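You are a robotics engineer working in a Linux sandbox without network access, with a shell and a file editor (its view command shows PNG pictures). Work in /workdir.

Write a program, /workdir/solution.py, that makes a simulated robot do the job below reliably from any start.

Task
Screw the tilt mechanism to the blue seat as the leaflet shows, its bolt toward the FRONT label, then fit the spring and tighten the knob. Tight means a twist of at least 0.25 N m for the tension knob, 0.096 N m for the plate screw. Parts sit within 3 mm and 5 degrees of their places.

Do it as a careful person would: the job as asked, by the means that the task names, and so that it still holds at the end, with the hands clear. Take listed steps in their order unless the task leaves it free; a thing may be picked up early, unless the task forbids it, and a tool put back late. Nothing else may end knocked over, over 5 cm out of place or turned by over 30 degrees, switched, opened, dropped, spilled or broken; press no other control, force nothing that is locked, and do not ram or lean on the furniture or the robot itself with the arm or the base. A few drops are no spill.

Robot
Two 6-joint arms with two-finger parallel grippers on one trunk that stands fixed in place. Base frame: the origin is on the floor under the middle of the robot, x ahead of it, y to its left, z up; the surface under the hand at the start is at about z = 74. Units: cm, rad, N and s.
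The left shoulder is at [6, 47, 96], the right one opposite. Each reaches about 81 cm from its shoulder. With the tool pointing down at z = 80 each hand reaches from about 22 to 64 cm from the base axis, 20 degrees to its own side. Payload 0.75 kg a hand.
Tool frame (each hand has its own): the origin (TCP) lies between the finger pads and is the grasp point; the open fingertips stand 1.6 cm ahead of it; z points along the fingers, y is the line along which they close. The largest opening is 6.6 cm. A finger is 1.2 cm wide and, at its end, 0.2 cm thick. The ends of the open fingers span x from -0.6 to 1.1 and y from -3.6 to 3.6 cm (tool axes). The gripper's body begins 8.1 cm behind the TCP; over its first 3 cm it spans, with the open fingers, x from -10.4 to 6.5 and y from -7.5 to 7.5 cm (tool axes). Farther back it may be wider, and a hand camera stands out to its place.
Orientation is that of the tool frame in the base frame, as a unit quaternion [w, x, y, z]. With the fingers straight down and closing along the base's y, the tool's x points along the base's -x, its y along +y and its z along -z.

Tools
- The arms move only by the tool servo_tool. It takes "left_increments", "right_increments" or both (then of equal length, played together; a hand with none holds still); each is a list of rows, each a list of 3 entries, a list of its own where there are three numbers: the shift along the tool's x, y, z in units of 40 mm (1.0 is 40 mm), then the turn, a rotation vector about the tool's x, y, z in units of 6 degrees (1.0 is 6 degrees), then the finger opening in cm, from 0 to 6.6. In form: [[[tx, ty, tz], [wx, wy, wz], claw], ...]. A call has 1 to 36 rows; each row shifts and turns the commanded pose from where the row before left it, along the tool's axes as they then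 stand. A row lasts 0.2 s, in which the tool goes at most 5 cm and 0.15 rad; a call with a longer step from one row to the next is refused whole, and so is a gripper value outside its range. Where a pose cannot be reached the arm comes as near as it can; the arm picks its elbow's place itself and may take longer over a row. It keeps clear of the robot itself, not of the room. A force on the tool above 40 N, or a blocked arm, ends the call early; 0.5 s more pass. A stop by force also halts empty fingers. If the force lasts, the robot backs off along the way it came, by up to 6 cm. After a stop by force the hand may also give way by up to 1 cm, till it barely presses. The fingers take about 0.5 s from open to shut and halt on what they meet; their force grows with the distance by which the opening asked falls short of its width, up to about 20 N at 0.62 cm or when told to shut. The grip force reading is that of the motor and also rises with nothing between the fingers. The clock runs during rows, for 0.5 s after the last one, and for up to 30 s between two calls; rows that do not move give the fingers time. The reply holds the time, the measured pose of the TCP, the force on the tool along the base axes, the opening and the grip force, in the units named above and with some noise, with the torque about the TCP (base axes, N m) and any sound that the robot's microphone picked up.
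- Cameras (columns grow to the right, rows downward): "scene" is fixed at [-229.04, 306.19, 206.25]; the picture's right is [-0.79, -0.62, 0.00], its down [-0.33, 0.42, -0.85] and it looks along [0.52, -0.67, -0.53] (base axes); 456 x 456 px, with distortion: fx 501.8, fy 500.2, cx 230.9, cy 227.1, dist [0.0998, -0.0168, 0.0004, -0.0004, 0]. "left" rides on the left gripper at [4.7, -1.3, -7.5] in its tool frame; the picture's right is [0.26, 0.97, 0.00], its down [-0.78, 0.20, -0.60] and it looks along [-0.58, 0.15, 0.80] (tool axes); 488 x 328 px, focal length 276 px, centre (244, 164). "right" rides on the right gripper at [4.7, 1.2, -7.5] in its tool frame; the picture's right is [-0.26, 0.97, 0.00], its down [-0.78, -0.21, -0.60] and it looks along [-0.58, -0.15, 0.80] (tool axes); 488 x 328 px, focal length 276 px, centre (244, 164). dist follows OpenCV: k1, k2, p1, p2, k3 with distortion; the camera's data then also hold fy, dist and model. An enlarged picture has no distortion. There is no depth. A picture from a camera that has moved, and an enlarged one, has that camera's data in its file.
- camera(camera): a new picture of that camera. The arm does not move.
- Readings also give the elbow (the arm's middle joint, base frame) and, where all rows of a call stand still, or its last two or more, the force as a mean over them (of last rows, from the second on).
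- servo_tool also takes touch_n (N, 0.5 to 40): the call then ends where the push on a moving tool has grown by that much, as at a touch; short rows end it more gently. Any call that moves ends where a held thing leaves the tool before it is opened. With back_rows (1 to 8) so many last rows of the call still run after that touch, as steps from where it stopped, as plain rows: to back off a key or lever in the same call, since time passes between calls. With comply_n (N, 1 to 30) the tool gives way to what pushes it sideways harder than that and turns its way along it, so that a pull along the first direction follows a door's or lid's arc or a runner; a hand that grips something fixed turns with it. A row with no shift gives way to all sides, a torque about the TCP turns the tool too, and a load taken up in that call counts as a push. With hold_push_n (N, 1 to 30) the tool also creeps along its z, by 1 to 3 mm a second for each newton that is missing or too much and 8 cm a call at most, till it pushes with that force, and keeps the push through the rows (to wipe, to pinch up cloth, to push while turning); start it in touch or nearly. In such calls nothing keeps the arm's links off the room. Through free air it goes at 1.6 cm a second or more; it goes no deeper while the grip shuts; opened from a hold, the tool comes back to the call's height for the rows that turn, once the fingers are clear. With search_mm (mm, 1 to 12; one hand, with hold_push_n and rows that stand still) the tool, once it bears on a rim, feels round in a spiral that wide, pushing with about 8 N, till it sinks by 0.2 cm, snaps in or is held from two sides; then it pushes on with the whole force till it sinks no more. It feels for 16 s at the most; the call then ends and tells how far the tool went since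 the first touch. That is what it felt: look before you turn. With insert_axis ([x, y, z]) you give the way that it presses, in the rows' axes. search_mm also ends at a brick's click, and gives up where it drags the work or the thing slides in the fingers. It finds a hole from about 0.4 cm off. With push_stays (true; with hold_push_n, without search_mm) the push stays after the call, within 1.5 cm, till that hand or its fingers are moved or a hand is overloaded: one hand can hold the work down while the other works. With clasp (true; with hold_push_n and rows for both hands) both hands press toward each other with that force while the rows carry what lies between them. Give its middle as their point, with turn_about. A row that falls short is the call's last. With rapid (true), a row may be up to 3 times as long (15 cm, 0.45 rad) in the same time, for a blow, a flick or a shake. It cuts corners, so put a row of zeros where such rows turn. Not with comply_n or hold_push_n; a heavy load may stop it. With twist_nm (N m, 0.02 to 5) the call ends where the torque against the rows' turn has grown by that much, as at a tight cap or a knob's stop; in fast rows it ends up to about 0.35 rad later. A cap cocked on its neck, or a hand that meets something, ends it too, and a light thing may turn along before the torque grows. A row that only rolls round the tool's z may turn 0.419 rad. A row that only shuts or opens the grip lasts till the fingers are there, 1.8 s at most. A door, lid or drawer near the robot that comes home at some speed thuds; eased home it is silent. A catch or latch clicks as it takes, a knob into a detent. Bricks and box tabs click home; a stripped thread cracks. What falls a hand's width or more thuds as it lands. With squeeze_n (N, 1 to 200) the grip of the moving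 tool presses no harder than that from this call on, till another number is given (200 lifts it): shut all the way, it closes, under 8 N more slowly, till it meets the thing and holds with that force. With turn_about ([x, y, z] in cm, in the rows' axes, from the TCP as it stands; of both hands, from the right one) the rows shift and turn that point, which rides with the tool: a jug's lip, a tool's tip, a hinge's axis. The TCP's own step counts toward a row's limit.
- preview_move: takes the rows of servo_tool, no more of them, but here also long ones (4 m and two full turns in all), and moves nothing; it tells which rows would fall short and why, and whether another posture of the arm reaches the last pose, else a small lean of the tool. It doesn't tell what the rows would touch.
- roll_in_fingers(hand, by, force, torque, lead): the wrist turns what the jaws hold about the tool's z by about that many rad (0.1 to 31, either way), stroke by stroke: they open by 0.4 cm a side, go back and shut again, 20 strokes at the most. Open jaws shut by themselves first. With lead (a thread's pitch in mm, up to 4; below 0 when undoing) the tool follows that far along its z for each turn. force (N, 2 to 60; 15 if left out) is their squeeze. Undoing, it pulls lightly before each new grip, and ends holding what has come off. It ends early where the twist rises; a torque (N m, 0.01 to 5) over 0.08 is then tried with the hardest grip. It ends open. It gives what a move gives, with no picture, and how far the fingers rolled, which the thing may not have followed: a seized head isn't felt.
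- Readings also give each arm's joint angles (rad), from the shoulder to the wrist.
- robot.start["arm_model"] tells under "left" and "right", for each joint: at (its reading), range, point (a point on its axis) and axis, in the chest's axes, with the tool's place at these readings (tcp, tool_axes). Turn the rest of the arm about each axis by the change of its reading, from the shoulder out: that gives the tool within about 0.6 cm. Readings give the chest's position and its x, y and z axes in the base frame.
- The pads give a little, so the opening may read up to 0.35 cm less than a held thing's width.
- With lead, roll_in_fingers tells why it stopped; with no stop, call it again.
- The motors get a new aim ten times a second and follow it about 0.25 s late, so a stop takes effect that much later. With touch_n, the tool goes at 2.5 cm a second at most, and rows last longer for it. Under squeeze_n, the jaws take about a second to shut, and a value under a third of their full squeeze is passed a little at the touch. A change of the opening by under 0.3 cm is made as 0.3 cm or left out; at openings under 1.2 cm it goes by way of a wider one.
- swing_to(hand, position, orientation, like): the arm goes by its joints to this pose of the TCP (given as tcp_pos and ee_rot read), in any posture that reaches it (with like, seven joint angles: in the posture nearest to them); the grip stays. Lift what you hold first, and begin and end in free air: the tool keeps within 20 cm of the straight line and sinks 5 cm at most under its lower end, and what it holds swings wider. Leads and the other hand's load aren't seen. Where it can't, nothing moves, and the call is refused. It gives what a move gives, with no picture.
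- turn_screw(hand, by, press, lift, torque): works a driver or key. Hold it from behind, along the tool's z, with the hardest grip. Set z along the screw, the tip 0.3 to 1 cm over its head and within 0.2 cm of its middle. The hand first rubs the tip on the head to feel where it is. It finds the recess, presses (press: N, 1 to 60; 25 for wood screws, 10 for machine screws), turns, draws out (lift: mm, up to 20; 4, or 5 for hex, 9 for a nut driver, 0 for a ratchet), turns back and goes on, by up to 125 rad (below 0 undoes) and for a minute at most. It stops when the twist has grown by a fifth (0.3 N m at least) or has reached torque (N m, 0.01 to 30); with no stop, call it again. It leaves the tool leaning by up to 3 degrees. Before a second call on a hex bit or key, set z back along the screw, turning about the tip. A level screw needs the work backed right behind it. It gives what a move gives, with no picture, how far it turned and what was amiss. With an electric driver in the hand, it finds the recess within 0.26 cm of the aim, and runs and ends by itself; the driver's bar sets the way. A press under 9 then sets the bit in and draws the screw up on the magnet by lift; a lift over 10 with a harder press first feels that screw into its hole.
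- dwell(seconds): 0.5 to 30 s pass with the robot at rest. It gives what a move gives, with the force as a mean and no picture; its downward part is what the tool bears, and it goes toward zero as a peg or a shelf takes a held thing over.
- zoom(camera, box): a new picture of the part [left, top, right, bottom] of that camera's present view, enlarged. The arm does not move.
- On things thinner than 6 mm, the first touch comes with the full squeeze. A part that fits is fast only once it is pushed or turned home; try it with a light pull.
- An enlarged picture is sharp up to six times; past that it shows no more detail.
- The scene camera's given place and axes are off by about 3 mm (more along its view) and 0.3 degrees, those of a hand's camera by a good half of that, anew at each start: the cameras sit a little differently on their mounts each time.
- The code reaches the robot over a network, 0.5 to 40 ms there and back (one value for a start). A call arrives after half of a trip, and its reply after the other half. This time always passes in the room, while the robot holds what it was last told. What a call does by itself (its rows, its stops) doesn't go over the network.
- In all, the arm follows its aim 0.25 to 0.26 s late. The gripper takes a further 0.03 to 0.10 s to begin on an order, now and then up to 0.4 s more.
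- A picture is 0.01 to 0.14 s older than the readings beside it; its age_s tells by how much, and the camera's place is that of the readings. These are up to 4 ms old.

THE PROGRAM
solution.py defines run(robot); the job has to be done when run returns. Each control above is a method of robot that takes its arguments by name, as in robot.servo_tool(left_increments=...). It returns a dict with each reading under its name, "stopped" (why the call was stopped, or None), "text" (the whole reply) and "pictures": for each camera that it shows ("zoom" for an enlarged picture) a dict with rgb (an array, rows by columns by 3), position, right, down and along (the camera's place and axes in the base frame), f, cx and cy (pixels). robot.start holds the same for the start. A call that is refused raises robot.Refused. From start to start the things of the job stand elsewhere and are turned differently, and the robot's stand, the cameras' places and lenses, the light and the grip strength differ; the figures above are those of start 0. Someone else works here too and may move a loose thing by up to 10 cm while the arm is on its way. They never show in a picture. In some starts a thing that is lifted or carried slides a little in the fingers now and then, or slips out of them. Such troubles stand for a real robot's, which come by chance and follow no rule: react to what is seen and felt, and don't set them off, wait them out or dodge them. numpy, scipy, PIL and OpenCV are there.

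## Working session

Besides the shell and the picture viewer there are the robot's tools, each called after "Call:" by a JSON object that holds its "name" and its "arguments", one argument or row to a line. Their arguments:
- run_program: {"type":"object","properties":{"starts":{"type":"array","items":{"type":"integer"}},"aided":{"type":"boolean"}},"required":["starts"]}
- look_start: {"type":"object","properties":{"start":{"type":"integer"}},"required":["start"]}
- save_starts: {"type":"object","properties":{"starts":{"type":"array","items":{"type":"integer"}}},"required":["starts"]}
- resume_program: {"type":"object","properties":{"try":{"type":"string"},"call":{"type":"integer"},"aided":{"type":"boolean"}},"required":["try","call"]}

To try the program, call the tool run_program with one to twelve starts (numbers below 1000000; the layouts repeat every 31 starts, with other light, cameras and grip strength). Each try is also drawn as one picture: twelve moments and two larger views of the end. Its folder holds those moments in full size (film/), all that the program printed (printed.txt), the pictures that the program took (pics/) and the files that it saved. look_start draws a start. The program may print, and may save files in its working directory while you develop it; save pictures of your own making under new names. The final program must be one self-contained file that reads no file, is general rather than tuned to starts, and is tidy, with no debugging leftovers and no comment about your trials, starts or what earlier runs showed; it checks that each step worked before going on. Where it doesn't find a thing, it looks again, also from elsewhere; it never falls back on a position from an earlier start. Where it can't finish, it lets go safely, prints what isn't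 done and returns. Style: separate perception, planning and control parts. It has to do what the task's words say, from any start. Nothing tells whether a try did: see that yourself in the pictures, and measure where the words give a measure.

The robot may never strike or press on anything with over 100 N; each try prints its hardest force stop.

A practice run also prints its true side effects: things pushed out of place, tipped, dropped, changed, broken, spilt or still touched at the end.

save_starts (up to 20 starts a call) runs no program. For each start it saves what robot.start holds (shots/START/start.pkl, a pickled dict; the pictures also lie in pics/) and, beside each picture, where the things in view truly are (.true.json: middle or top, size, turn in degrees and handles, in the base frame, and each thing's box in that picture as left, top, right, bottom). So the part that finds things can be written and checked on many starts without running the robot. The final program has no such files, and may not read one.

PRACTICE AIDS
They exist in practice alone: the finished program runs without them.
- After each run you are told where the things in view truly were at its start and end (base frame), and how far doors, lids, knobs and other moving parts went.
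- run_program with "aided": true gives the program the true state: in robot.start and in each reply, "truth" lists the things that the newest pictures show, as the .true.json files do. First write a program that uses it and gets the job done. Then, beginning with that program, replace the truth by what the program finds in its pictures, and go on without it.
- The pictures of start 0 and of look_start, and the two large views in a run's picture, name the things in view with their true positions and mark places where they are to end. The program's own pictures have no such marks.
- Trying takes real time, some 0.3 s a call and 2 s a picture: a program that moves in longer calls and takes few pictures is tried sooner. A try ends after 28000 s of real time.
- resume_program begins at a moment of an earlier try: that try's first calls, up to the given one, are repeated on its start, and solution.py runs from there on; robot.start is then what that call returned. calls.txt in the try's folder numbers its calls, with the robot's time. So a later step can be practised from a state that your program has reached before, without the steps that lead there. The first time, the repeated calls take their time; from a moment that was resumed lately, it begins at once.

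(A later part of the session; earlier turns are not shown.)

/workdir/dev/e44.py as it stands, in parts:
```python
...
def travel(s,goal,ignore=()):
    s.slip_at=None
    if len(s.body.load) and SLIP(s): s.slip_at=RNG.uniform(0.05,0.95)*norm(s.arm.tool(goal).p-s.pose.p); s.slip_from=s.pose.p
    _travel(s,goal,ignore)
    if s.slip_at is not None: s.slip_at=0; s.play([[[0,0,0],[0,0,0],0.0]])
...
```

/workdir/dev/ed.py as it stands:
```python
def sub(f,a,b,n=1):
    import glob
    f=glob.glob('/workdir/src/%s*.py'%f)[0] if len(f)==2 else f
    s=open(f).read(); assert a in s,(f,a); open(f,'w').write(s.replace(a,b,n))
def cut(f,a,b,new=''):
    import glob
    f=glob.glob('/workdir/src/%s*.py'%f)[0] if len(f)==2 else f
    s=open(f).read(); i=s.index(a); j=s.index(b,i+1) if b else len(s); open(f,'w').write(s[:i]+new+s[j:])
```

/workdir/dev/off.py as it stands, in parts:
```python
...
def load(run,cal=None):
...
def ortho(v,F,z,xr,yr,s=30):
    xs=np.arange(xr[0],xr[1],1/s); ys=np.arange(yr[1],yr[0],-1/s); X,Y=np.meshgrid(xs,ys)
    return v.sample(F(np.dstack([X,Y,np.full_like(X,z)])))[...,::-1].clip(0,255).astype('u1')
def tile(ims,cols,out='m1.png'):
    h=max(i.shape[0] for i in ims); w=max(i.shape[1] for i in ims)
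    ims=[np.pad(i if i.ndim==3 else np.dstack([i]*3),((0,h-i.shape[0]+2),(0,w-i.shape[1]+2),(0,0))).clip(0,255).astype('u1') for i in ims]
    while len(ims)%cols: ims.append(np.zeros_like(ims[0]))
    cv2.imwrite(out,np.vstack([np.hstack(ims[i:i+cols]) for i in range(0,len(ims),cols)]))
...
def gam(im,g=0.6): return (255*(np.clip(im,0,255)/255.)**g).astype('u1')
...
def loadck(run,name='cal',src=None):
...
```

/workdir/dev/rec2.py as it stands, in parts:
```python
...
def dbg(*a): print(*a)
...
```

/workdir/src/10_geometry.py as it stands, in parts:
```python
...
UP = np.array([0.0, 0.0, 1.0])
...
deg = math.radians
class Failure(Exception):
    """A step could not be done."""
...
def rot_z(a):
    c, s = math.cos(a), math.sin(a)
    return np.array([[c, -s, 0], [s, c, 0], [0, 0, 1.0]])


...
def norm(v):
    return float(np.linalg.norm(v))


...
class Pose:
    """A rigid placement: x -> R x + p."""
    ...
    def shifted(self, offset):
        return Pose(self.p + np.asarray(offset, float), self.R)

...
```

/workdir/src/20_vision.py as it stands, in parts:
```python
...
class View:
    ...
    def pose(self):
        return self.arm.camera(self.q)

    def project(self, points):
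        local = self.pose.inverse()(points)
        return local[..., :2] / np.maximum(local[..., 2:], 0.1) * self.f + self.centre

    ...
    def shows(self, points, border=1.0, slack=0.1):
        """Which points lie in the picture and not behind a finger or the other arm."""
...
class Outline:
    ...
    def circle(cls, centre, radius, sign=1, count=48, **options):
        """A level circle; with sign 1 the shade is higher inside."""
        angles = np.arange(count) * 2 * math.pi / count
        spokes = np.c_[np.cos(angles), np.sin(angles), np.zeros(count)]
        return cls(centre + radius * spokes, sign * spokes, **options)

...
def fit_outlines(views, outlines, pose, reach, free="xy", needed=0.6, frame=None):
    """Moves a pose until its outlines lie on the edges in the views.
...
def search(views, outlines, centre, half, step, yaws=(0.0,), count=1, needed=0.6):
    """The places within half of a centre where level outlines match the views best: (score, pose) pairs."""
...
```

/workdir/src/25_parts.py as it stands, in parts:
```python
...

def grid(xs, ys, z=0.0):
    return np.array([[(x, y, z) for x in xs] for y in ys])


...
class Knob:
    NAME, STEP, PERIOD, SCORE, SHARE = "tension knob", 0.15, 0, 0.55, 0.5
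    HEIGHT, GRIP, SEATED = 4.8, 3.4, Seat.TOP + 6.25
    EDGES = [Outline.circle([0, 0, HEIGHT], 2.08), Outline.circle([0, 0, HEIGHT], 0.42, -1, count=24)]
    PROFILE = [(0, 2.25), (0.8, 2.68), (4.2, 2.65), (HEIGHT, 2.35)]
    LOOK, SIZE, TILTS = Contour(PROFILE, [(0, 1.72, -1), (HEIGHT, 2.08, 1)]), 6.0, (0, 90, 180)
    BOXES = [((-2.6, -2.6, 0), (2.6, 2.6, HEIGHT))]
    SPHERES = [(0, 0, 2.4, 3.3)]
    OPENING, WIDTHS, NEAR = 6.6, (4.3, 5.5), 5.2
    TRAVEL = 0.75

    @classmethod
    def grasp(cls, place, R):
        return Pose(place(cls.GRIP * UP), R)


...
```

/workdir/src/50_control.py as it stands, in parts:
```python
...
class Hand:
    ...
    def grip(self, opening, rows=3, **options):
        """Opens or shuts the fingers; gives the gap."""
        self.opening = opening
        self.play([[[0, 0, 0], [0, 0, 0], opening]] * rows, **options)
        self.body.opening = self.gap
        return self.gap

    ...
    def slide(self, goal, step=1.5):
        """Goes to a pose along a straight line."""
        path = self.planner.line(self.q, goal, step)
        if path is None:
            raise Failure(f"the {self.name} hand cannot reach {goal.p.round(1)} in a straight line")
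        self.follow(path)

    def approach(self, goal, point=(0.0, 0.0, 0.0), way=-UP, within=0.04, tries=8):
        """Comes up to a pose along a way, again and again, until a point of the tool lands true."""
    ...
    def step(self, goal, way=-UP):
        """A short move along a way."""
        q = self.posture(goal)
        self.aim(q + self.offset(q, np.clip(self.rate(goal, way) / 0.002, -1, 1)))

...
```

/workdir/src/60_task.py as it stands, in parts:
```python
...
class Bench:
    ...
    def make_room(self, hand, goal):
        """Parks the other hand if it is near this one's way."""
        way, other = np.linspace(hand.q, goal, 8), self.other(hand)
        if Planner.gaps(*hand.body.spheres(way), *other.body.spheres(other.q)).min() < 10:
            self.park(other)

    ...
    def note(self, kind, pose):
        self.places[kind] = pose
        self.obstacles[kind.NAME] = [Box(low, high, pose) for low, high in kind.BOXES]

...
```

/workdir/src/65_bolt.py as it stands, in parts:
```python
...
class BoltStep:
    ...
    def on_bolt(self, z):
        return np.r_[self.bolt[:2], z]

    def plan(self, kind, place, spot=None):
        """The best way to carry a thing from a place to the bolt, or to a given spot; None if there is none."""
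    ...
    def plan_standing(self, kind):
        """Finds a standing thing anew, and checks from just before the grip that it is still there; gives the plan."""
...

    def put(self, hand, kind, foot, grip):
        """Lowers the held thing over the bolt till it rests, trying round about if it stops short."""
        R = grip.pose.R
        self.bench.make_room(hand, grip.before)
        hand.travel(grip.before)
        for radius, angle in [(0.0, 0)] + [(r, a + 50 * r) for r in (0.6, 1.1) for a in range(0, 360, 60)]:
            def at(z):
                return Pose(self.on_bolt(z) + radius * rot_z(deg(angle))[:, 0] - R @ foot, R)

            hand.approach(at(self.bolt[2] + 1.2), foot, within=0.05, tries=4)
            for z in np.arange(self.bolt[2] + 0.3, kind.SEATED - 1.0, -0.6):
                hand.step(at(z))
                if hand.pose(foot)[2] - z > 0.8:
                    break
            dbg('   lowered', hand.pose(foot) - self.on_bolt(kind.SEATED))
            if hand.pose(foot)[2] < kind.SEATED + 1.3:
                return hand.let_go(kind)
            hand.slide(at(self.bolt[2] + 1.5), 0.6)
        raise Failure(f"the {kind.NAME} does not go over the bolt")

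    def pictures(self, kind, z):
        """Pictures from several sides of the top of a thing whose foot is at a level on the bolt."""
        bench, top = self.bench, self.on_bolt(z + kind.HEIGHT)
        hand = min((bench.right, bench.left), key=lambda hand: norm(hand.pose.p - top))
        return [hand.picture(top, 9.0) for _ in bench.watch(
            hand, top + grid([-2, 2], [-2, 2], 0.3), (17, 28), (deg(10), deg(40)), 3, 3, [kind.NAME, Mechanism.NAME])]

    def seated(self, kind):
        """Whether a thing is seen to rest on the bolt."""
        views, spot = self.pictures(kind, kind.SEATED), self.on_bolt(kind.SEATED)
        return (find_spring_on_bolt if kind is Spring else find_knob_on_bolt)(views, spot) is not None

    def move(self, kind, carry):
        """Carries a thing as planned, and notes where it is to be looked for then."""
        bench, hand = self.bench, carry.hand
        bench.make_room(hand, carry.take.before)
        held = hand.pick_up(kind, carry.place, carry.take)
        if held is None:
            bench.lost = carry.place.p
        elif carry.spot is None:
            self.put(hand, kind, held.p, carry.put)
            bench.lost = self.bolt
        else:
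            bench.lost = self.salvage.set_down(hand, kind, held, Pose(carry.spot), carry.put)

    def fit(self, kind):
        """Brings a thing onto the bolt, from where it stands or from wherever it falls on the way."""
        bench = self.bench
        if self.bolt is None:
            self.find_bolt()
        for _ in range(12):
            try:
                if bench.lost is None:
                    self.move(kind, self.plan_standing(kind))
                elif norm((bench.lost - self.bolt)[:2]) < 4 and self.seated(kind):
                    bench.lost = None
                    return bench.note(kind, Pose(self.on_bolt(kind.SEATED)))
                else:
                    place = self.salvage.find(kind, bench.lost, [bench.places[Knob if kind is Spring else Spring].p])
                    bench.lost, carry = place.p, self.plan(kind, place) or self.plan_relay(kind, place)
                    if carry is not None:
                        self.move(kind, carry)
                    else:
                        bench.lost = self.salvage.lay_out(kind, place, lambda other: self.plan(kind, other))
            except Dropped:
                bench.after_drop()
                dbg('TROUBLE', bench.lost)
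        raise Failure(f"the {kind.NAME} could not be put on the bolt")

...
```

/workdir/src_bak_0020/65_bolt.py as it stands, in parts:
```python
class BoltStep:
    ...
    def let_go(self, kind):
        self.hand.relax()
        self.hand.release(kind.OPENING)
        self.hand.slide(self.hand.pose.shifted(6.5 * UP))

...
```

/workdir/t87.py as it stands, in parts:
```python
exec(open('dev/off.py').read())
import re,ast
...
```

```bash
cd /workdir && cat > t91.py <<'E'
exec(open('dev/off.py').read())
J,V,L=loadck('runs/109_start156','spring','runs/109_start156')
spot=J.B.on_bolt(Knob.SEATED); top=spot+Knob.HEIGHT*UP
ims=[];ids=[]
for i,v in V.items():
    if 1264<i<1595 and v.shows(np.array([top]),3,0.25)[0] and (not ids or i-ids[-1]>(2 if i<1300 else 14)):
        uv=v.project(top)
        if not(40<uv[0]<448 and 40<uv[1]<288): continue
        im=ortho(v,Pose(top),0,(-4,4),(-4,4),30); im=gam(np.ascontiguousarray(im),0.7)
        cv2.circle(im,(120,120),int(2.08*30),(0,255,0),1); cv2.putText(im,str(i),(5,20),0,0.7,(0,255,255),2); ims.append(im); ids.append(i)
print(ids); tile(ims[:24],6)
E
python t91.py
```

```text
[1267, 1270, 1273, 1279, 1285, 1295, 1333, 1355, 1401, 1449, 1485, 1513, 1584]
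```

View /workdir/m1.png

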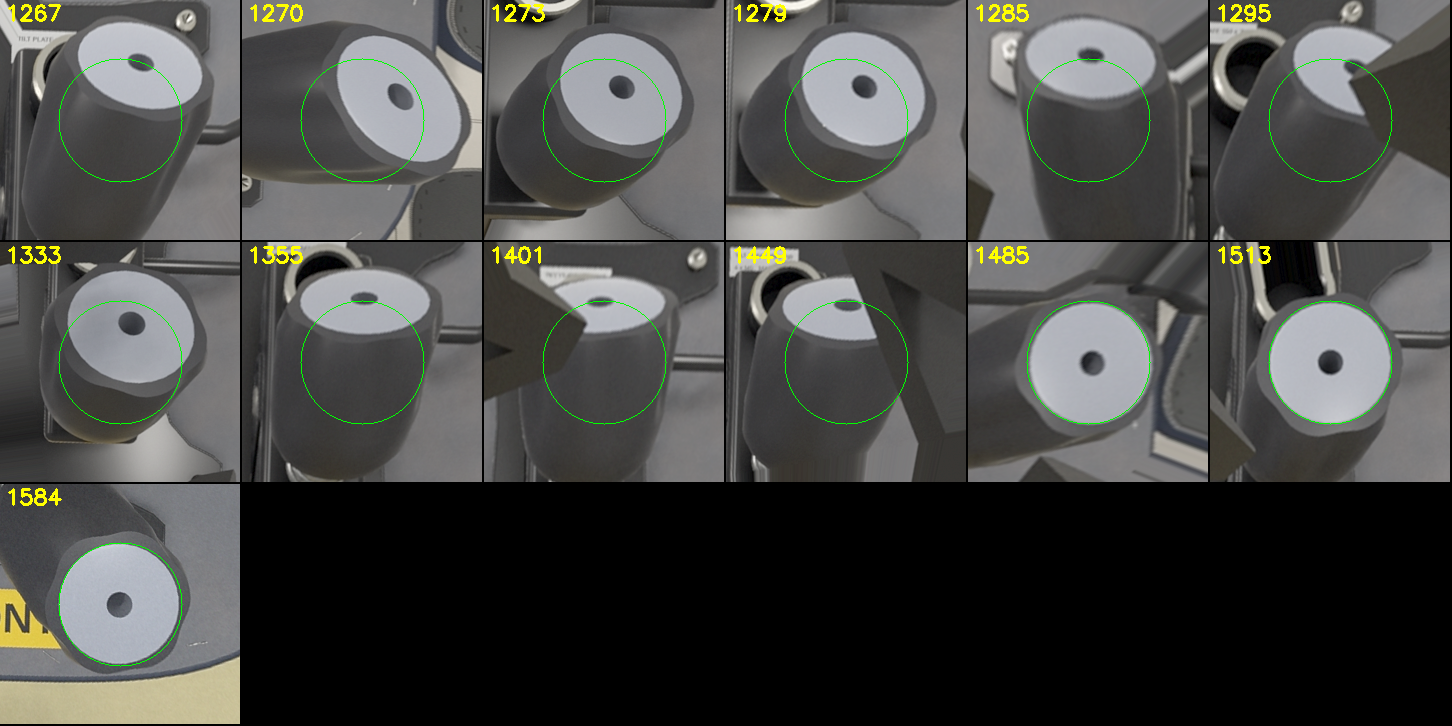

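```bash
cd /workdir && for r in runs/10[7-9]_start*; do awk '/checkpoint driver/{f=1} /checkpoint spring/{f=0} f' $r/o.txt | grep 'lowered' | sed 's/  */ /g;s/.*lowered//' | tr '\n' ' ' ; done; echo; sed -n 84,108p src/25_parts.py; sed -n 1,334p src/40_planning.py
```

```text
 [-0.017 0.114 0.002]  [0.141 0.024 0.111]  [0.005 0.168 0.069]  [0.009 0.06 0.01 ]  [0.167 0.018 0.01 ]  [0.057 0.075 0.002]  [-0.071 0.215 -0.009]  [0.15 0.095 0.035]  [0.139 0.026 0.028]  [0.126 0.064 0.026]  [ 0.153 0.125 -0.001]  [0.061 0.074 0.028]  [0.03 0.137 0.029]  [0.108 0.052 0.056]  [0.06 0.029 0.007]  [0.082 0.027 0.025]  [0.091 0.115 0.022]  [0.039 0.038 0.013]  [0.111 0.13 0.005]  [0.008 0.001 0.009]  [0.07 0.092 0.006]  [ 0.026 0.007 -0.02 ]  [-0.008 0.074 0.053]  [ 0.079 0.056 -0.006]  [ 0.116 0.129 -0.034] 
    SPHERES = [(0, 0, -0.3, 0.55), (0, 0, -1.6, 0.4)]
    OPENING, WIDTHS, NEAR = 2.4, (0.88, 1.12), 0.8

    @staticmethod
    def grasp(place, R):
        """The tool's pose that holds the head by the lower corner of the fingertips."""
        return Pose(place(-0.25 * UP) - R @ [-0.33 * R[2, 0], 0.0, 1.3], R)


class Spring:
    NAME, STEP, PERIOD, SCORE, SHARE = "spring", 0.12, 0, 0.4, 0.3
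    HEIGHT, GRIP, SEATED = 4.0, 2.7, Seat.TOP + 4.05
    EDGES = [Outline.circle([0, 0, 3.8], 1.05, -1), Outline.circle([0, 0, 3.8], 1.43, -1, shade=warmth, depth=-3.6)]
    RING = [Outline.circle([0, 0, 3.8], 1.05, -1), Outline.circle([0, 0, 3.8], 1.43)]
    PROFILE = [(0, 1.43), (HEIGHT, 1.43)]
    LOOK, SIZE, TILTS = Patch(PROFILE, glitter), 5.0, (0, 90)
    BOXES = [((-1.5, -1.5, 0), (1.5, 1.5, HEIGHT))]
    SPHERES = [(0, 0, 1, 1.8), (0, 0, 3, 1.8)]
    OPENING, WIDTHS, NEAR = 5.0, (2.6, 3.15), 5.2

    @classmethod
    def grasp(cls, place, R):
        return Pose(place(cls.GRIP * UP), R)



# ======================================================================================
# Planning
# ======================================================================================

class Box:
    """An obstacle: the span from low to high in some frame, with its upright edges rounded by a radius."""

    def __init__(self, low, high, frame=Pose(), corner=0.0):
        self.centre = frame(np.add(low, high) / 2)
        self.R = frame.R
        self.half = np.subtract(high, low) / 2
        self.corner = corner

    def raised(self, height):
        """The same box with its top higher."""
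        return Box(-self.half, self.half + height * UP, Pose(self.centre, self.R), self.corner)

    def distance(self, points):
        d = np.abs((points - self.centre) @ self.R) - self.half
        if self.corner:
            aside = np.linalg.norm(np.maximum(d[..., :2] + self.corner, 0), axis=-1) - self.corner
            d = np.stack([aside, d[..., 2]], -1)
        return np.linalg.norm(np.maximum(d, 0), axis=-1) + np.minimum(d.max(-1), 0)

    def blocks(self, eye, points):
        """Which lines of sight from the eye to the points pass through the box."""
        a = (eye - self.centre) @ self.R
        d = (np.atleast_2d(points) - eye) @ self.R + 1e-9
        t0, t1 = (-self.half - a) / d, (self.half - a) / d
        return np.maximum(np.minimum(t0, t1).max(-1), 0) < np.minimum(np.maximum(t0, t1).min(-1), 0.97)


class Body:
    """Spheres (x, y, z, radius) that cover an arm, its gripper and what that holds."""

    FINGERTIP = [(0.0, 0.1, 1.0, 0.7), (0.1, 0.3, -0.5, 1.1)]
    FINGER = [(0.2, 0.7, -2.5, 1.7), (-1.3, 1.2, -5.0, 1.7), (1.9, 1.2, -5.0, 1.7)]
    PALM = ([(x, y, -8.4, 1.8) for x in (-1.1, 1.1) for y in (-6.3, -3.2, 0.0, 3.2, 6.3)]
            + [(-1.2, 0, -11.5, 3.7), (-6.0, 0, -12.0, 2.9), (-9.3, 0, -11.4, 3.2), (-1.0, 0, -15.5, 3.5)])
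    ALONG = np.linspace(0.0, 1.0, 8)[:, None]

    def __init__(self, arm):
        self.arm = arm
        self.opening = 6.6
        self.load = np.zeros((0, 4))
        self.weight = 0.0
        self.strength = 1025.0   # N cm: the most that the shoulder lifts

    def moment(self, postures):
        """For each posture, the load on the shoulder (N cm)."""
        elbow, wrist, R = self.arm.links(postures)
        elbow, wrist = elbow - self.arm.shoulder, wrist - self.arm.shoulder
        out = wrist * [1, 1, 0] / np.linalg.norm(wrist[:, :2], axis=1, keepdims=True)
        elbow, wrist, tool = ((v * out).sum(1) for v in (elbow, wrist, R[:, :, 2]))
        return 8.2 * elbow + 10.1 * wrist + 66 * tool + 1.12 * self.weight * (wrist + self.arm.hand * tool)

    def overloaded(self, postures):
        """For each posture, whether the shoulder can only hold or sink there."""
        return self.moment(postures) > self.strength

    def weaken(self, q):
        """Notes that the shoulder did not rise in a posture."""
        self.strength = float(np.clip(self.moment(q)[0] - 10, 970, self.strength))

    def hand_spheres(self, tips, load):
        fingers = [(x, side * (y + self.opening / 2), z, r) for side in (-1, 1)
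                   for x, y, z, r in self.FINGER + (self.FINGERTIP if tips else [])]
        camera = [(3.3, 1.2 * self.arm.side, -8.6, 1.0), (5.3, 1.2 * self.arm.side, -8.0, 1.4)]
        return np.vstack([fingers, self.PALM, camera] + ([self.load] if tips and load else []))

    def spheres(self, postures, tips=True, load=True):
        """Centres (posture, sphere, xyz) and radii: eight on the forearm, eight on the upper arm, then the hand."""
        elbow, wrist, R = self.arm.links(postures)
        hand = self.hand_spheres(tips, load)
        centres = np.concatenate([
            wrist[:, None] + self.ALONG * (elbow - wrist)[:, None],
            elbow[:, None] + 0.7 * self.ALONG * (self.arm.shoulder - elbow)[:, None],
            wrist[:, None] + (hand[:, :3] + [0, 0, self.arm.hand]) @ R.transpose(0, 2, 1)], axis=1)
        return centres, np.r_[[3.4] * 8, [4.5] * 8, hand[:, 3]]


Grip = namedtuple("Grip", "cost pose before opening style")


class Planner:
    """Finds postures and paths for one arm among the obstacles and the other arm."""

    MARGIN = 2.0
    LEVER = np.array([50.0, 55.0, 45.0, 16.0, 24.0, 13.0])
    STYLES = [(lean, 0) for lean in (0, 15, 27, 38, 43, 48, 52, 56)] + [(lean, 180) for lean in (15, 27, 34, 41, 48)]
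    AZIMUTHS = (0, 10, -10, 25, -25, 45, -45, 70, -70, 100, -100, 135, -135, 180)
    TRUNK = Box([-30, -60, 0], [12, 60, 99]), Box([-30, -40, 0], [15.2, 40, 95]), Box([-30, -18, 0], [12, 18, 190])

    def __init__(self, body, obstacles):
        """obstacles maps names to lists of boxes."""
        self.body = body
        self.arm = body.arm
        self.obstacles = obstacles
        self.other = None
        self.shunned = np.zeros((0, 6))
        self.random = np.random.default_rng(0)

    def boxes(self, ignore):
        return [box for name, boxes in self.obstacles.items() if name not in ignore for box in boxes]

    def clearance(self, postures, ignore=(), tips=True):
        """For each posture, the least distance to anything that it should not touch."""
        centres, radii = self.body.spheres(postures, tips)
        hand, sizes = centres[:, 16:], radii[16:]
        gaps = [box.distance(centres) - radii for box in self.boxes(ignore)]
        gaps += [box.distance(hand) - sizes for box in self.TRUNK]
        gaps.append(self.gaps(hand, sizes, centres[:, 3:16], radii[3:16]) + 1.5)
        if "other arm" not in ignore:
            gaps.append(self.gaps(centres, radii, *self.other.body.spheres(self.other.q)) - 0.5)
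        return np.min([gap.min(1) for gap in gaps], axis=0)

    @staticmethod
    def gaps(a, ra, b, rb):
        square = (a * a).sum(-1)[..., None] + (b * b).sum(-1)[:, None] - 2 * a @ b.transpose(0, 2, 1)
        return (np.sqrt(np.maximum(square, 0)) - rb).min(-1) - ra

    def strain(self, q):
        """How awkward a posture is: stretched, near a joint's end, with the wrist nearly straight, or shunned."""
        room = np.minimum(q - Arm.LOW, Arm.HIGH - q)
        return (np.sum(np.maximum(0.3 - room, 0)) * 6 + max(0.35 - abs(q[4]), 0) * 8
                + max(0.65 - q[2], 0) * 5 + max(q[2] - 2.3, 0) * 2 + np.sum(self.distance(self.shunned, q) < 12))

    def shun(self, q):
        """Notes a posture in which something went wrong, so that later plans prefer others."""
        self.shunned = np.vstack([self.shunned, q])

    def distance(self, a, b):
        return np.linalg.norm((a - b) * self.LEVER, axis=-1)

    def line(self, start, goal, step=2.0):
        """Postures along a straight line from a posture to a pose; None if a part is out of reach."""
        begin = self.arm.tool(start)
        count = max(1, math.ceil(max(norm(goal.p - begin.p), 20 * norm(log_rot(goal.R @ begin.R.T))) / step))
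        path = [start]
        for i in range(1, count + 1):
            q = self.arm.solve(begin.toward(goal, i / count), path[-1], 0.02)
            if q is None or np.abs(q - path[-1]).max() > 0.7:
                return None
            path.append(q)
        return path

    def vantages(self, target, distance, slant, count, ignore=(), margin=3.0):
        """Random free postures whose camera looks at a target from a range of distances and of slants."""
        found = []
        for _ in range(60 * count):
            turns = self.random.uniform([-math.pi, slant[0], -math.pi], [math.pi, slant[1], math.pi])
            R = leaning(*turns)
            sight = R @ unit(np.r_[self.random.normal(size=2) * [0.1, 0.15] + [0, -0.1], 1.0])
            camera = Pose(target - sight * self.random.uniform(*distance), R)
            found += [q for q in self.arm.postures(camera @ self.arm.mount.inverse(), 0.1) if abs(q[4]) > 0.15]
            if len(found) >= 3 * count:
                break
        found = np.array(found).reshape(-1, 6)
        return list(found[self.clearance(found, ignore) > margin]) if len(found) else []

    def in_sight(self, q, points, ignore=(), border=12):
        """Which points the camera would show at a posture, with nothing in the way."""
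        view = View(self.arm, q, self.body.opening, spheres=self.other.cover())
        seen, eye = view.shows(points, border, 0.5), view.pose.p
        for box in self.boxes(ignore):
            seen &= ~box.blocks(eye, points)
        return seen

    def in_order(self, start, postures):
        """The postures, each time going on to the nearest."""
        left, ordered = list(postures), [start]
        while left:
            ordered.append(left.pop(int(self.distance(np.array(left), ordered[-1]).argmin())))
        return ordered[1:]

    def leg(self, a, b, steady):
        """Close-set postures from a to b: a straight joint move, or one that keeps the hand's tilt."""
        count = 2 + int(self.distance(a, b) / 2.0)
        return self.arm.between(a, b, count + 1) if steady else np.linspace(a, b, count)

    def route(self, start, goal, steady=False, ignore=(), rounds=500):
        """The corners of a free path between two postures, or None."""
        ends = np.array([start, goal])
        at_ends = self.clearance(ends, ignore)
        bearable = max(self.body.strength, self.body.moment(ends).max() + 20)

        def free(a, b, sense=1):
            """How far one gets from a toward b (with sense -1: in coming from there); None if nowhere."""
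            steps = self.leg(a, b, steady)
            if steps is None:
                return None
            near_ends = (at_ends - 0.3 + 0.12 * self.distance(steps[:, None], ends)).min(1)
            good = self.clearance(steps, ignore) >= np.minimum(self.MARGIN, near_ends)
            lifting = sense * np.diff(steps[:, 1]) < -0.001
            good[1:] &= self.body.moment(steps[1:]) < np.where(lifting, self.body.strength, bearable)
            return b if good.all() else steps[good.argmin() - 2] if good.argmin() > 3 else None

        if steady and start[4] * goal[4] < 0:
            return None
        path = self._arch(start, goal, free) or self._grow(start, goal, free, steady, rounds)
        return path and self._shorten(path, free, steady)

    def _arch(self, start, goal, free):
        """The direct path, or the lowest that goes up, across and down; None if these are blocked."""
        if free(start, goal) is goal:
            return [start, goal]
        ends = [self.arm.tool(q) for q in (start, goal)]
        for top in max(end.p[2] for end in ends) + np.array([0.1, 1.5, 3, 5, 8, 12]):
            corners = [self.arm.solve(end.shifted((top - end.p[2]) * UP), q) for end, q in zip(ends, (start, goal))]
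            path = [start, *corners, goal]
            if all(q is not None for q in corners) and all(free(a, b) is b for a, b in zip(path, path[1:])):
                return path
        return None

    def _sample(self, anchor, steady):
        """A random posture round another one, likelier above it and nearer to the robot."""
        if not steady and self.body.overloaded(anchor)[0] and self.random.random() < 0.7:
            change = self.random.normal([0, 0, 0.08, 0, 0, 0], [0.1, 0, 0.2, 0.7, 0.7, 0.7])
            return np.clip(anchor + change, Arm.LOW + 0.05, Arm.HIGH - 0.05)
        pose = self.arm.tool(anchor)
        while True:
            wide = self.random.random()
            turn = rot_z(self.random.normal() * 1.5 * wide)
            if not steady:
                turn = turn @ exp_rot(self.random.normal(size=3) * 0.6 * wide)
            shift = (self.random.normal(size=3) * [16, 22, 9] + [-4, 0, 10]) * wide + 2 * UP
            found = [q for q in self.arm.postures(Pose(pose.p + shift, turn @ pose.R))
                     if not steady or q[4] * anchor[4] > 0]
            if found:
                return found[self.random.integers(len(found))]

    def _grow(self, start, goal, free, steady, rounds):
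        """Grows a tree from each end until they meet."""
        trees = [[(start, None)], [(goal, None)]]

        def reach(tree, target):
            index = int(self.distance(np.array([q for q, _ in tree]), target).argmin())
            reached = free(tree[index][0], target, 1 if tree is trees[0] else -1)
            if reached is not None:
                tree.append((reached, index))
            return reached

        for turn in range(rounds):
            one, other = trees[turn % 2], trees[1 - turn % 2]
            anchors = trees[self.random.integers(2)]
            reached = reach(one, self._sample(anchors[int(len(anchors) * self.random.random() ** 2)][0], steady))
            if reached is not None and reach(other, reached) is reached:
                halves = []
                for tree in trees:
                    halves.append([tree[-1]])
                    while halves[-1][-1][1] is not None:
                        halves[-1].append(tree[halves[-1][-1][1]])
                return [q for q, _ in halves[0][::-1] + halves[1][1:]]
        return None

    def _shorten(self, path, free, steady):
        def without_detours(path):
            kept = [0]
            while kept[-1] < len(path) - 1:
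                kept.append(next(j for j in range(len(path) - 1, kept[-1], -1)
                                 if j == kept[-1] + 1 or free(path[kept[-1]], path[j]) is path[j]))
            return [path[i] for i in kept]

        path = without_detours(path)
        for _ in range(14 * (len(path) - 2)):
            i = self.random.integers(1, len(path) - 1)
            side = self.leg(path[i], path[i + self.random.choice([-1, 1])], steady)
            across = self.leg(path[i - 1], path[i + 1], steady)
            if across is not None:
                side = self.leg(path[i], across[self.random.integers(len(across))], steady)
            moved = None if side is None else side[len(side) // 3]
            if moved is not None and free(path[i - 1], moved) is moved and free(moved, path[i + 1]) is path[i + 1]:
                path[i] = moved
        return without_detours(path)

    def grips(self, kind, place, back, head_on=False, styles=STYLES, ignore=()):
        """The ways to grip a round thing at a place, each leaned from its axis and rolled in one of the styles."""
        azimuths = self.arm.bearing(place.p) - place.yaw + np.radians(self.AZIMUTHS) if place.R[2, 2] > 0.99 else [0.0]
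        poses = [(style, kind.grasp(place, place.R @ leaning(azimuth, *np.radians(style))))
                 for style, azimuth in itertools.product(styles, azimuths)]
        return [grip._replace(style=style) for style, pose in poses
                for grip in self.reaches(kind, place, pose, kind.OPENING, back, head_on, ignore)]

    def reaches(self, kind, place, pose, opening, back, head_on, ignore=()):
        """The grips that bring the open fingers to a pose round a thing, or as low as the ground under it lets them.

        The hand comes from back cm above, or, head on, from that far back along its fingers.
        """
        ignore = (*ignore, kind.NAME, "other arm")
        ground = min(place([0, 0, z])[2] - radius * norm(place.R[2, :2]) for z, radius in kind.PROFILE)
        tips = np.array([(x, side * (opening / 2 + 0.2), 1.6) for x in (-0.6, 0.6) for side in (-1, 1)])
        pose = pose.shifted(max(0.0, ground + 0.04 - pose(tips)[:, 2].min()) * UP)
        buried = place.R[2, 2] < 0.99 and any(box.distance(pose(tips)).min() < -0.3 for box in self.boxes(ignore))
        if buried or pose.R[2, 2] > -0.5:
            return []
        kept, self.body.opening = self.body.opening, opening
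        stands = self.stands(pose, pose.R[:, 2] if head_on else -UP, back, ignore)
        self.body.opening = kept
        lean = math.acos(min(1.0, -pose.R[2, 2]))
        return [Grip(strain + (lean / deg(45)) ** 2 + 0.1 * np.abs(q[3:]).sum(), pose, before, opening, None)
                for strain, q, before in stands]

    def cost(self, take, put):
        """How awkward it is to carry a thing from one grip to another."""
        flipped = take.before[4] * put.before[4] < 0
        return take.cost + put.cost + self.distance(take.before, put.before) / 150 + 2 * flipped

    def pair(self, takes, puts):
        """Of grips for taking and for putting, the best two of one style; None if there are no such."""
        return min(((take, put) for take in takes for put in puts if take.style == put.style),
                   key=lambda pair: self.cost(*pair), default=None)

    def stroke(self, point, ignore=()):
        """Postures 5 degrees apart for the longest clockwise turn of the tool about the vertical through a point."""
        best, bearing = (0.0, []), self.arm.bearing(point)
        for lean in (0, 20, 30, 40, 48, 55, 62):
            run = []
            for azimuth in range(160, -161, -5):
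                pose = Pose(point, leaning(bearing + deg(azimuth), deg(lean)))
                found = [q for q in self.arm.postures(pose, 0.08) if q[4] > 0.15 and q[2] > 0.5
                         and self.clearance([q], ignore)[0] > 1.2 and self.line(q, pose.shifted(5.5 * UP))]
                run = run + found if run and found and np.abs(found[0] - run[-1]).max() < 0.5 else found
                best = max(best, (len(run) * (1 - lean / 250), run), key=lambda option: option[0])
        return best[1]

    def stands(self, pose, way, back, ignore=(), margin=0.5):
        """How the hand can come up to a pose along a way: (strain, posture, posture back cm before) for each."""
        found = []
        for q in self.arm.postures(pose, 0.04):
            path = self.line(q, pose.shifted(-back * np.asarray(way))) if q[2] > 0.42 and abs(q[4]) > 0.12 else None
            if path is not None and path[-1][2] > 0.3 and self.clearance(path, ignore, tips=False).min() > margin:
                found.append((max(self.strain(path[0]), self.strain(path[-1])), q, path[-1]))
        return sorted(found, key=lambda stand: stand[0])
```

```bash
cd /workdir && cat > t92.py <<'E'
import pickle,sys,glob,re,numpy as np
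for r in sorted(glob.glob('runs/107_*'))+sorted(glob.glob('runs/109_*')):
    t=open(r+'/o.txt').read()
    if 'checkpoint spring' not in t: continue
    m=re.search(r'#(\d+) +lowered (.*)',t.split('checkpoint spring')[1]); i=int(m[1])
    L=pickle.load(open(r+'/log.pkl','rb')); h=L[i][1]['hand']
    z=[L[k][2][h+'_tcp_pos'][2] for k in range(i-4,i+1)]; c=[L[k][1]['position'][2] for k in range(i-4,i+1)]; F=[L[k][2][h+'_force'][2] for k in range(i-4,i+1)]
    low=float(m[2].strip('[] ').split()[-1])
    print(r[9:],np.round(np.array(z)-z[-1]+low,2),F)
E
python t92.py
```

```text
start133 [ 1.38  0.79  0.19 -0.03 -0.04] [0.9, 0.7, 1.1, 9.1, 13.8]
start134 [2.04 1.42 0.86 0.77 0.76] [0.7, 0.7, 0.7, 12.1, 14.9]
start135 [1.47 0.88 0.24 0.04 0.03] [0.5, 1.5, 1.1, 11.4, 16.2]
start136 [2.05 1.45 0.87 0.77 0.71] [0.6, 0.3, 1.1, 11.6, 15.4]
start137 [ 1.45  0.84  0.21 -0.05 -0.07] [1.4, 1.5, 1.1, 8.0, 14.3]
start138 [1.97 1.36 0.82 0.79 0.77] [0.9, 1.4, 2.2, 11.5, 15.5]
start139 [ 1.34  0.81  0.23  0.04 -0.04] [1.1, 0.5, 0.3, 12.4, 14.8]
start140 [ 1.45  0.78  0.22 -0.03 -0.04] [0.7, -0.3, 1.9, 9.7, 16.3]
start141 [ 1.4   0.85  0.24 -0.04 -0.06] [0.6, 0.3, 1.2, 9.5, 14.3]
start142 [ 1.4   0.82  0.19 -0.01 -0.02] [-0.2, 0.0, 0.0, 11.1, 14.0]
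start144 [2.03 1.45 0.86 0.76 0.72] [0.2, 0.4, 1.2, 9.7, 15.8]
start145 [2.1  1.38 0.91 0.77 0.75] [0.0, -0.4, 1.2, 10.4, 15.9]
start146 [ 1.42  0.78  0.25 -0.01 -0.02] [1.0, 0.8, 0.5, 12.4, 16.3]
start147 [ 1.38  0.78  0.17  0.   -0.01] [0.3, 1.0, 2.1, 11.3, 16.1]
start148 [2.04 1.38 0.91 0.86 0.84] [0.8, 0.9, 2.8, 11.1, 15.0]
start149 [ 1.27  0.97  0.2   0.   -0.02] [-0.4, 0.8, 1.2, 9.2, 13.4]
start150 [1.73 1.35 0.91 0.85 0.84] [-1.0, 0.3, -0.1, 12.4, 14.9]
start151 [ 1.64  1.03  0.55 -0.04 -0.06] [0.7, 0.5, 1.9, 6.3, 10.9]
start152 [1.97 1.28 0.77 0.73 0.72] [2.2, 0.9, 3.9, 13.3, 17.2]
start153 [2.05 1.4  0.88 0.83 0.82] [1.2, 1.2, 1.4, 7.4, 12.5]
start154 [2.04 1.47 0.84 0.79 0.78] [0.9, 1.1, 0.8, 11.0, 16.9]
start155 [2.41 1.54 0.96 0.88 0.81] [0.5, 0.9, 0.3, 10.6, 15.6]
start156 [1.83 1.39 0.97 0.95 0.95] [0.6, 0.8, 2.5, 5.0, 8.0]
```

```bash
cd /workdir && grep -n "^def grid" -B2 -A8 src/10_geometry.py && cat > /tmp/p.py <<'E'
exec(open('dev/ed.py').read())
sub('10','''def grid(''','''def round_about(middle, *radii):
    """A point, then six points on a level circle round it for each radius."""
    return [middle] + [middle + radius * rot_z(deg(60 * k + 30 * ring))[:, 0]
                       for ring, radius in enumerate(radii, 1) for k in range(6)]


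def grid(''')
cut('65','''    def put(self, hand, kind, foot, grip):''','''    def pictures(''','''    def lower(self, hand, kind, held, spots, within):
        """Lowers the held thing at spot after spot, until it comes within some height of its level; gives that spot."""
        for spot in spots:
            def at(z):
                return Pose([*spot[:2], z]).shifted(-held.R @ held.p) @ Pose(R=held.R)

            if hand.pose(held.p)[2] < self.bolt[2] + 0.6:
                hand.slide(hand.pose.shifted((self.bolt[2] + 1.5 - hand.pose(held.p)[2]) * UP), 0.6)
            hand.approach(at(self.bolt[2] + 1.2), held.p, within=0.05, tries=4)
            for z in np.arange(kind.SEATED + 0.1, self.bolt[2] + 0.5, 0.6)[::-1]:
                hand.step(at(z))
                if hand.pose(held.p)[2] - z > 0.8:
                    break
            dbg('   lowered', spot - self.bolt, hand.pose(held.p) - self.on_bolt(kind.SEATED))
            if hand.pose(held.p)[2] < kind.SEATED + within:
                return spot
        return None

    def put(self, hand, kind, foot, grip):
        """Puts the held thing over the bolt, feeling round about if it stops on the bolt's end."""
        self.bench.make_room(hand, grip.before)
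        hand.travel(grip.before)
        spot = self.lower(hand, kind, foot, grip.pose.R, round_about(self.bolt, 0.6, 1.1), 1.3)
        if spot is None:
            raise Failure(f"the {kind.NAME} does not go over the bolt")
        if hand.pose(foot)[2] > kind.SEATED + 0.5:
            self.lower(hand, kind, foot, grip.pose.R, round_about(spot, 0.18)[::-1], 0.5)
        hand.let_go(kind)

''')
sub('65','''def lower(self, hand, kind, held, spots, within):''','''def lower(self, hand, kind, foot, R, spots, within):''')
s=open('src/65_bolt.py').read()
s=s.replace("Pose([*spot[:2], z]).shifted(-held.R @ held.p) @ Pose(R=held.R)","Pose(np.r_[spot[:2], z] - R @ foot, R)")
i=s.index('def lower');j=s.index('def put(')
s=s[:i]+s[i:j].replace('held.p','foot')+s[j:]
open('src/65_bolt.py','w').write(s)
sub('65','''        for _ in range(12):
            try:
                if bench.lost is None:
                    self.move(kind, self.plan_standing(kind))
                elif norm((bench.lost - self.bolt)[:2]) < 4 and self.seated(kind):
                    bench.lost = None
                    return bench.note(kind, Pose(self.on_bolt(kind.SEATED)))
                else:
''','''        for _ in range(12):
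            try:
                near = bench.lost is not None and norm((bench.lost - self.bolt)[:2]) < 4
                if bench.lost is None:
                    self.move(kind, self.plan_standing(kind))
                elif near and self.seated(kind):
                    bench.lost = None
                    return bench.note(kind, Pose(self.on_bolt(kind.SEATED)))
                elif near and (carry := self.plan_perched(kind)):
                    self.move(kind, carry)
                else:
''')
sub('65','''    def move(self, kind, carry):''','''    def plan_perched(self, kind):
        """The way to take the knob anew if it is seen perched on the bolt's end, else None."""
        z = Knob.SEATED + Knob.PERCH
        foot = find_perched_knob(self.pictures(Knob, z), self.on_bolt(z)) if kind is Knob else None
        return None if foot is None else self.plan(Knob, Pose(foot))

    def move(self, kind, carry):''')
sub('25','''    TRAVEL = 0.75
''','''    TRAVEL, PERCH = 0.75, 0.8   # how far its thread draws it down, and how high it rests on the bolt's end
''')
E
python /tmp/p.py; grep -n "def fit_outlines" -A48 src/20_vision.py; grep -n "^def search" -A32 src/20_vision.py
```

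```text
204:def fit_outlines(views, outlines, pose, reach, free="xy", needed=0.6, frame=None):
205-    """Moves a pose until its outlines lie on the edges in the views.
206-
207-    free names what may change: shifts (x, y, z) and turns (a, b, t) along the axes of a frame. Gives the pose and the
208-    share of the points in view that fit; if less than the needed part of them is in view, the rest count as misfits.
209-    """
210-    frame = frame or Pose(pose.p)
211-    prior = [(3.0 if name in "xyz" else 0.5) if name in free else 1e-7 for name in "xyzabt"] + [0.03] * len(outlines)
212-    scale = max(0.02, 0.6 * min(view.grain(pose.p) for view in views))
213-    for share in (1.0, 0.5, 0.25):
214-        rows, misses, weights, in_view = [], [], [], 0
215-        for view, (k, outline) in itertools.product(views, enumerate(outlines)):
216-            placed = outline.at(pose, view.pose.p)
217-            found, clear, shown = placed.trace(view, max(reach * share, 2.5 * scale))
218-            sight = placed.points - view.pose.p
219-            normal = np.cross(placed.along, sight)
220-            normal *= (np.sign((normal * placed.outward).sum(1)) / np.linalg.norm(normal, axis=1))[:, None]
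221-            slant = (normal * placed.outward).sum(1)
222-            growth = np.zeros((len(found), len(outlines)))
223-            growth[:, k] = 1
224-            rows.append(np.c_[normal @ frame.R, np.cross(placed.points - frame.p, normal) @ frame.R, growth])
225-            misses.append(found * slant)
226-            weights.append(clear)
227-            in_view += shown.sum()
228-        change, weights = robust_solve(np.vstack(rows), np.concatenate(misses), np.concatenate(weights), scale, prior)
229-        pose = pose.turned_about(frame.p, exp_rot(frame.R @ change[3:6])).shifted(frame.R @ change[:3])
230-    return pose, weights.sum() / max(in_view, needed * len(weights) / len(views))
231-
232-
233-class Plan:
234-    """A view, or an image made from it, redrawn as seen from straight above, on the level of a centre point."""
235-
236-    def __init__(self, view, centre, half, step, image=None):
237-        cells = math.ceil(half / step)
238-        size, camera = (2 * cells + 1,) * 2, view.pose
239-        corner = centre - [cells * step, cells * step, 0]
240-        local = camera.R.T @ np.c_[[step, 0, 0], [0, step, 0], corner - camera.p]
241-        image, spacing = view.rgb if image is None else image, step / view.grain(centre)
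242-        if spacing > 1.3:
243-            image = cv2.GaussianBlur(image, (0, 0), 0.4 * spacing)
244-
245-        def redrawn(source, shrink, **options):
246-            f, (cx, cy) = view.f / shrink, view.centre / shrink - 0.5
247-            return cv2.warpPerspective(source, np.array([[f, 0, cx], [0, f, cy], [0, 0, 1]]) @ local, size, **options)
248-
249-        self.image = redrawn(image, 1, flags=cv2.INTER_CUBIC | cv2.WARP_INVERSE_MAP, borderMode=cv2.BORDER_REPLICATE)
250-        ahead = local[2, 0] * np.arange(size[0]) + local[2, 1] * np.arange(size[0])[:, None] + local[2, 2] > 1
251-        self.seen = ahead & (redrawn(view.clear(), 4, flags=cv2.INTER_NEAREST | cv2.WARP_INVERSE_MAP) > 0)
252-        self.blur = max(1.0, 0.8 * view.grain(centre) / step)
278:def search(views, outlines, centre, half, step, yaws=(0.0,), count=1, needed=0.6):
279-    """The places within half of a centre where level outlines match the views best: (score, pose) pairs."""
280-    rim = math.ceil(max(np.linalg.norm(o.points[:, :2], axis=1).max() for o in outlines) / step) + 1
281-    feet = [Outline(o.points - abs(o.depth) * UP, o.outward, o.shade) for o in outlines if abs(o.depth) > 1]
282-    outlines, layers = outlines + feet, []
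283-    for z, shade, glossy in dict.fromkeys((o.points[0, 2], o.shade, o.glossy) for o in outlines):
284-        plans = [Plan(view, centre + z * UP, half + rim * step, step) for view in views]
285-        own = [o for o in outlines if (o.points[0, 2], o.shade, o.glossy) == (z, shade, glossy)]
286-        maps = [[*facing(*plan.slopes(shade), glossy), plan.seen] for plan in plans]
287-        layers.append((np.vstack([o.points for o in own]), np.vstack([o.outward for o in own]), glossy,
288-                       np.sum(maps, axis=0, dtype=np.float32)))
289-    enough = 1.15 * needed * sum(len(o.points) for o in outlines) * min(len(views), 1.5)
290-    best = turn = None
291-    for yaw in yaws:
292-        sums = 0
293-        for points, outward, glossy, maps in layers:
294-            cells = np.round(points @ rot_z(yaw).T / step).astype(int) + rim
295-            kernels = np.zeros((3, 2 * rim + 1, 2 * rim + 1), np.float32)
296-            for kernel, values in zip(kernels, [*facing(*(outward @ rot_z(yaw).T).T[:2], glossy), 1.0]):
297-                np.add.at(kernel, (cells[:, 1], cells[:, 0]), values)
298-            sums = sums + np.array([cv2.filter2D(image, -1, kernel)[rim:-rim, rim:-rim]
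299-                                    for image, kernel in zip(maps, kernels)])
300-        score = (sums[0] + sums[1]) / np.maximum(sums[2], enough)
301-        turn = np.full(score.shape, yaw) if best is None else np.where(score > best, yaw, turn)
302-        best = score if best is None else np.maximum(best, score)
303-    return peaks(best, turn, centre, step, count, rim)
304-
305-
306-def resting(profile, tilt):
307-    """The pose of a round thing, given by rings (z, radius), that rests at a tilt with its middle over the origin."""
308-    z, radius = np.transpose(profile)
309-    lowest = (z * math.cos(tilt) - radius * math.sin(tilt)).min()
310-    return Pose([-math.sin(tilt) * (z.min() + z.max()) / 2, 0, -lowest], rot_y(tilt))
--
378:def search_shape(views, look, tilt, centre, half, step, yaws, count=1):
379-    """Where round a point of the ground a thing of some look seems to rest at a tilt: (score, pose) pairs."""
380-    rest, (z, radius) = resting(look.profile, tilt), np.transpose(look.profile)
381-    lift = rest([0, 0, np.average(z, weights=radius ** 2)])[2] * UP
382-    rim = math.ceil((0.75 * np.ptp(z) + 1.6 * radius.max()) / step)
383-    maps = [look.maps(view, centre + lift, half + rim * step, step) for view in views]
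384-    best = turn = None
385-    for yaw in yaws:
386-        score = np.mean([look.scores(own, Pose(-lift, rot_z(yaw)) @ rest, view.pose.p - centre - lift, step, rim)
387-                         for view, own in zip(views, maps)], axis=0)
388-        turn = np.full(score.shape, yaw) if best is None else np.where(score > best, yaw, turn)
389-        best = score if best is None else np.maximum(best, score)
390-    found = peaks(best, turn, centre, step, count, round(0.7 * np.ptp(z) / step))
391-    return [(score, pose @ rest) for score, pose in found]Traceback (most recent call last):
  File "/tmp/p.py", line 2, in <module>
    sub('62','''    def run(self):
    ~~~^^^^^^^^^^^^^^^^^^^^^^^^^^^
            bench = self.bench
            ^^^^^^^^^^^^^^^^^^
    ...<4 lines>...
            bench = self.bench
            ^^^^^^^^^^^^^^^^^^
            for attempt in range(24):''')
            ^^^^^^^^^^^^^^^^^^^^^^^^^^^^^
  File "<string>", line 4, in sub
AssertionError: ('/workdir/src/62_mechanism.py', '    def run(self):\n        bench = self.bench\n        bench.park(bench.right)\n        self.find()\n        for attempt in range(24):')
```

```bash
cd /workdir && grep -n "def grid" src/*.py; cat > t93.py <<'E'
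exec(open('dev/off.py').read())
J,V,L=loadck('runs/109_start156','spring','runs/109_start156')
spot=J.B.on_bolt(Knob.SEATED)
for ids in ((1267,1270,1273),(1584,1588,1592)):
  views=[V[i] for i in ids]
  for dz in (0,0.8):
    s=spot+dz*UP
    sc,g=search(views,Knob.EDGES,s,1.5,Knob.STEP,needed=0.3)[0]
    for guess in (Pose(s),g):
        for free in ("xyz","xyzab"):
            fr=Pose(guess(Knob.HEIGHT*UP))
            pose,share=fit_outlines(views,Knob.EDGES,guess,0.6,free,0.3,fr)
            pose2,share2=fit_outlines(views,Knob.EDGES,pose,0.6,free,0.3,Pose(pose(Knob.HEIGHT*UP)))
            print(ids[0],dz,round(sc,2),free,round(share,2),round(share2,2),pose2.p-spot,pose2(Knob.GRIP*UP)-spot,pose2.R[:,2])
E
python t93.py
```

```text
src/25_parts.py:8:def grid(xs, ys, z=0.0):
1267 0 0.5 xyz 0.03 0.07 [0.434 0.745 0.074] [0.434 0.745 3.474] [-0.  0.  1.]
1267 0 0.5 xyzab 0.05 0.06 [ 1.042  1.55  -0.279] [0.682 0.989 3.055] [-0.106 -0.165  0.981]
1267 0 0.5 xyz 0.11 0.13 [0.267 0.917 0.703] [0.267 0.917 4.103] [0. 0. 1.]
1267 0 0.5 xyzab 0.29 0.44 [-0.039 -0.356  0.909] [0.144 0.536 4.185] [0.054 0.262 0.963]
1267 0.8 0.68 xyz 0.09 0.13 [0.248 0.906 0.732] [0.248 0.906 4.132] [0. 0. 1.]
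1267 0.8 0.68 xyzab 0.19 0.29 [ 0.191 -0.156  0.883] [0.223 0.608 4.196] [0.009 0.225 0.974]
1267 0.8 0.68 xyz 0.14 0.14 [0.212 0.892 0.798] [0.212 0.892 4.198] [0. 0. 1.]
1267 0.8 0.68 xyzab 0.29 0.44 [-0.037 -0.355  0.907] [0.144 0.537 4.183] [0.053 0.262 0.963]
1584 0 0.97 xyz 0.64 0.64 [-0.028 -0.025 -0.022] [-0.028 -0.025  3.378] [0. 0. 1.]
1584 0 0.97 xyzab 0.65 0.65 [-0.025 -0.072 -0.017] [-0.028 -0.039  3.383] [-0.001  0.01   1.   ]
1584 0 0.97 xyz 0.64 0.64 [-0.028 -0.025 -0.022] [-0.028 -0.025  3.378] [0. 0. 1.]
1584 0 0.97 xyzab 0.65 0.65 [-0.025 -0.072 -0.017] [-0.028 -0.039  3.383] [-0.001  0.01   1.   ]
1584 0.8 0.4 xyz 0.64 0.64 [-0.028 -0.025 -0.022] [-0.028 -0.025  3.378] [0. 0. 1.]
1584 0.8 0.4 xyzab 0.65 0.66 [-0.025 -0.072 -0.017] [-0.028 -0.039  3.383] [-0.001  0.01   1.   ]
1584 0.8 0.4 xyz 0.64 0.64 [-0.028 -0.025 -0.022] [-0.028 -0.025  3.378] [0. 0. 1.]
1584 0.8 0.4 xyzab 0.66 0.65 [-0.025 -0.072 -0.017] [-0.028 -0.039  3.383] [-0.001  0.01   1.   ]
```

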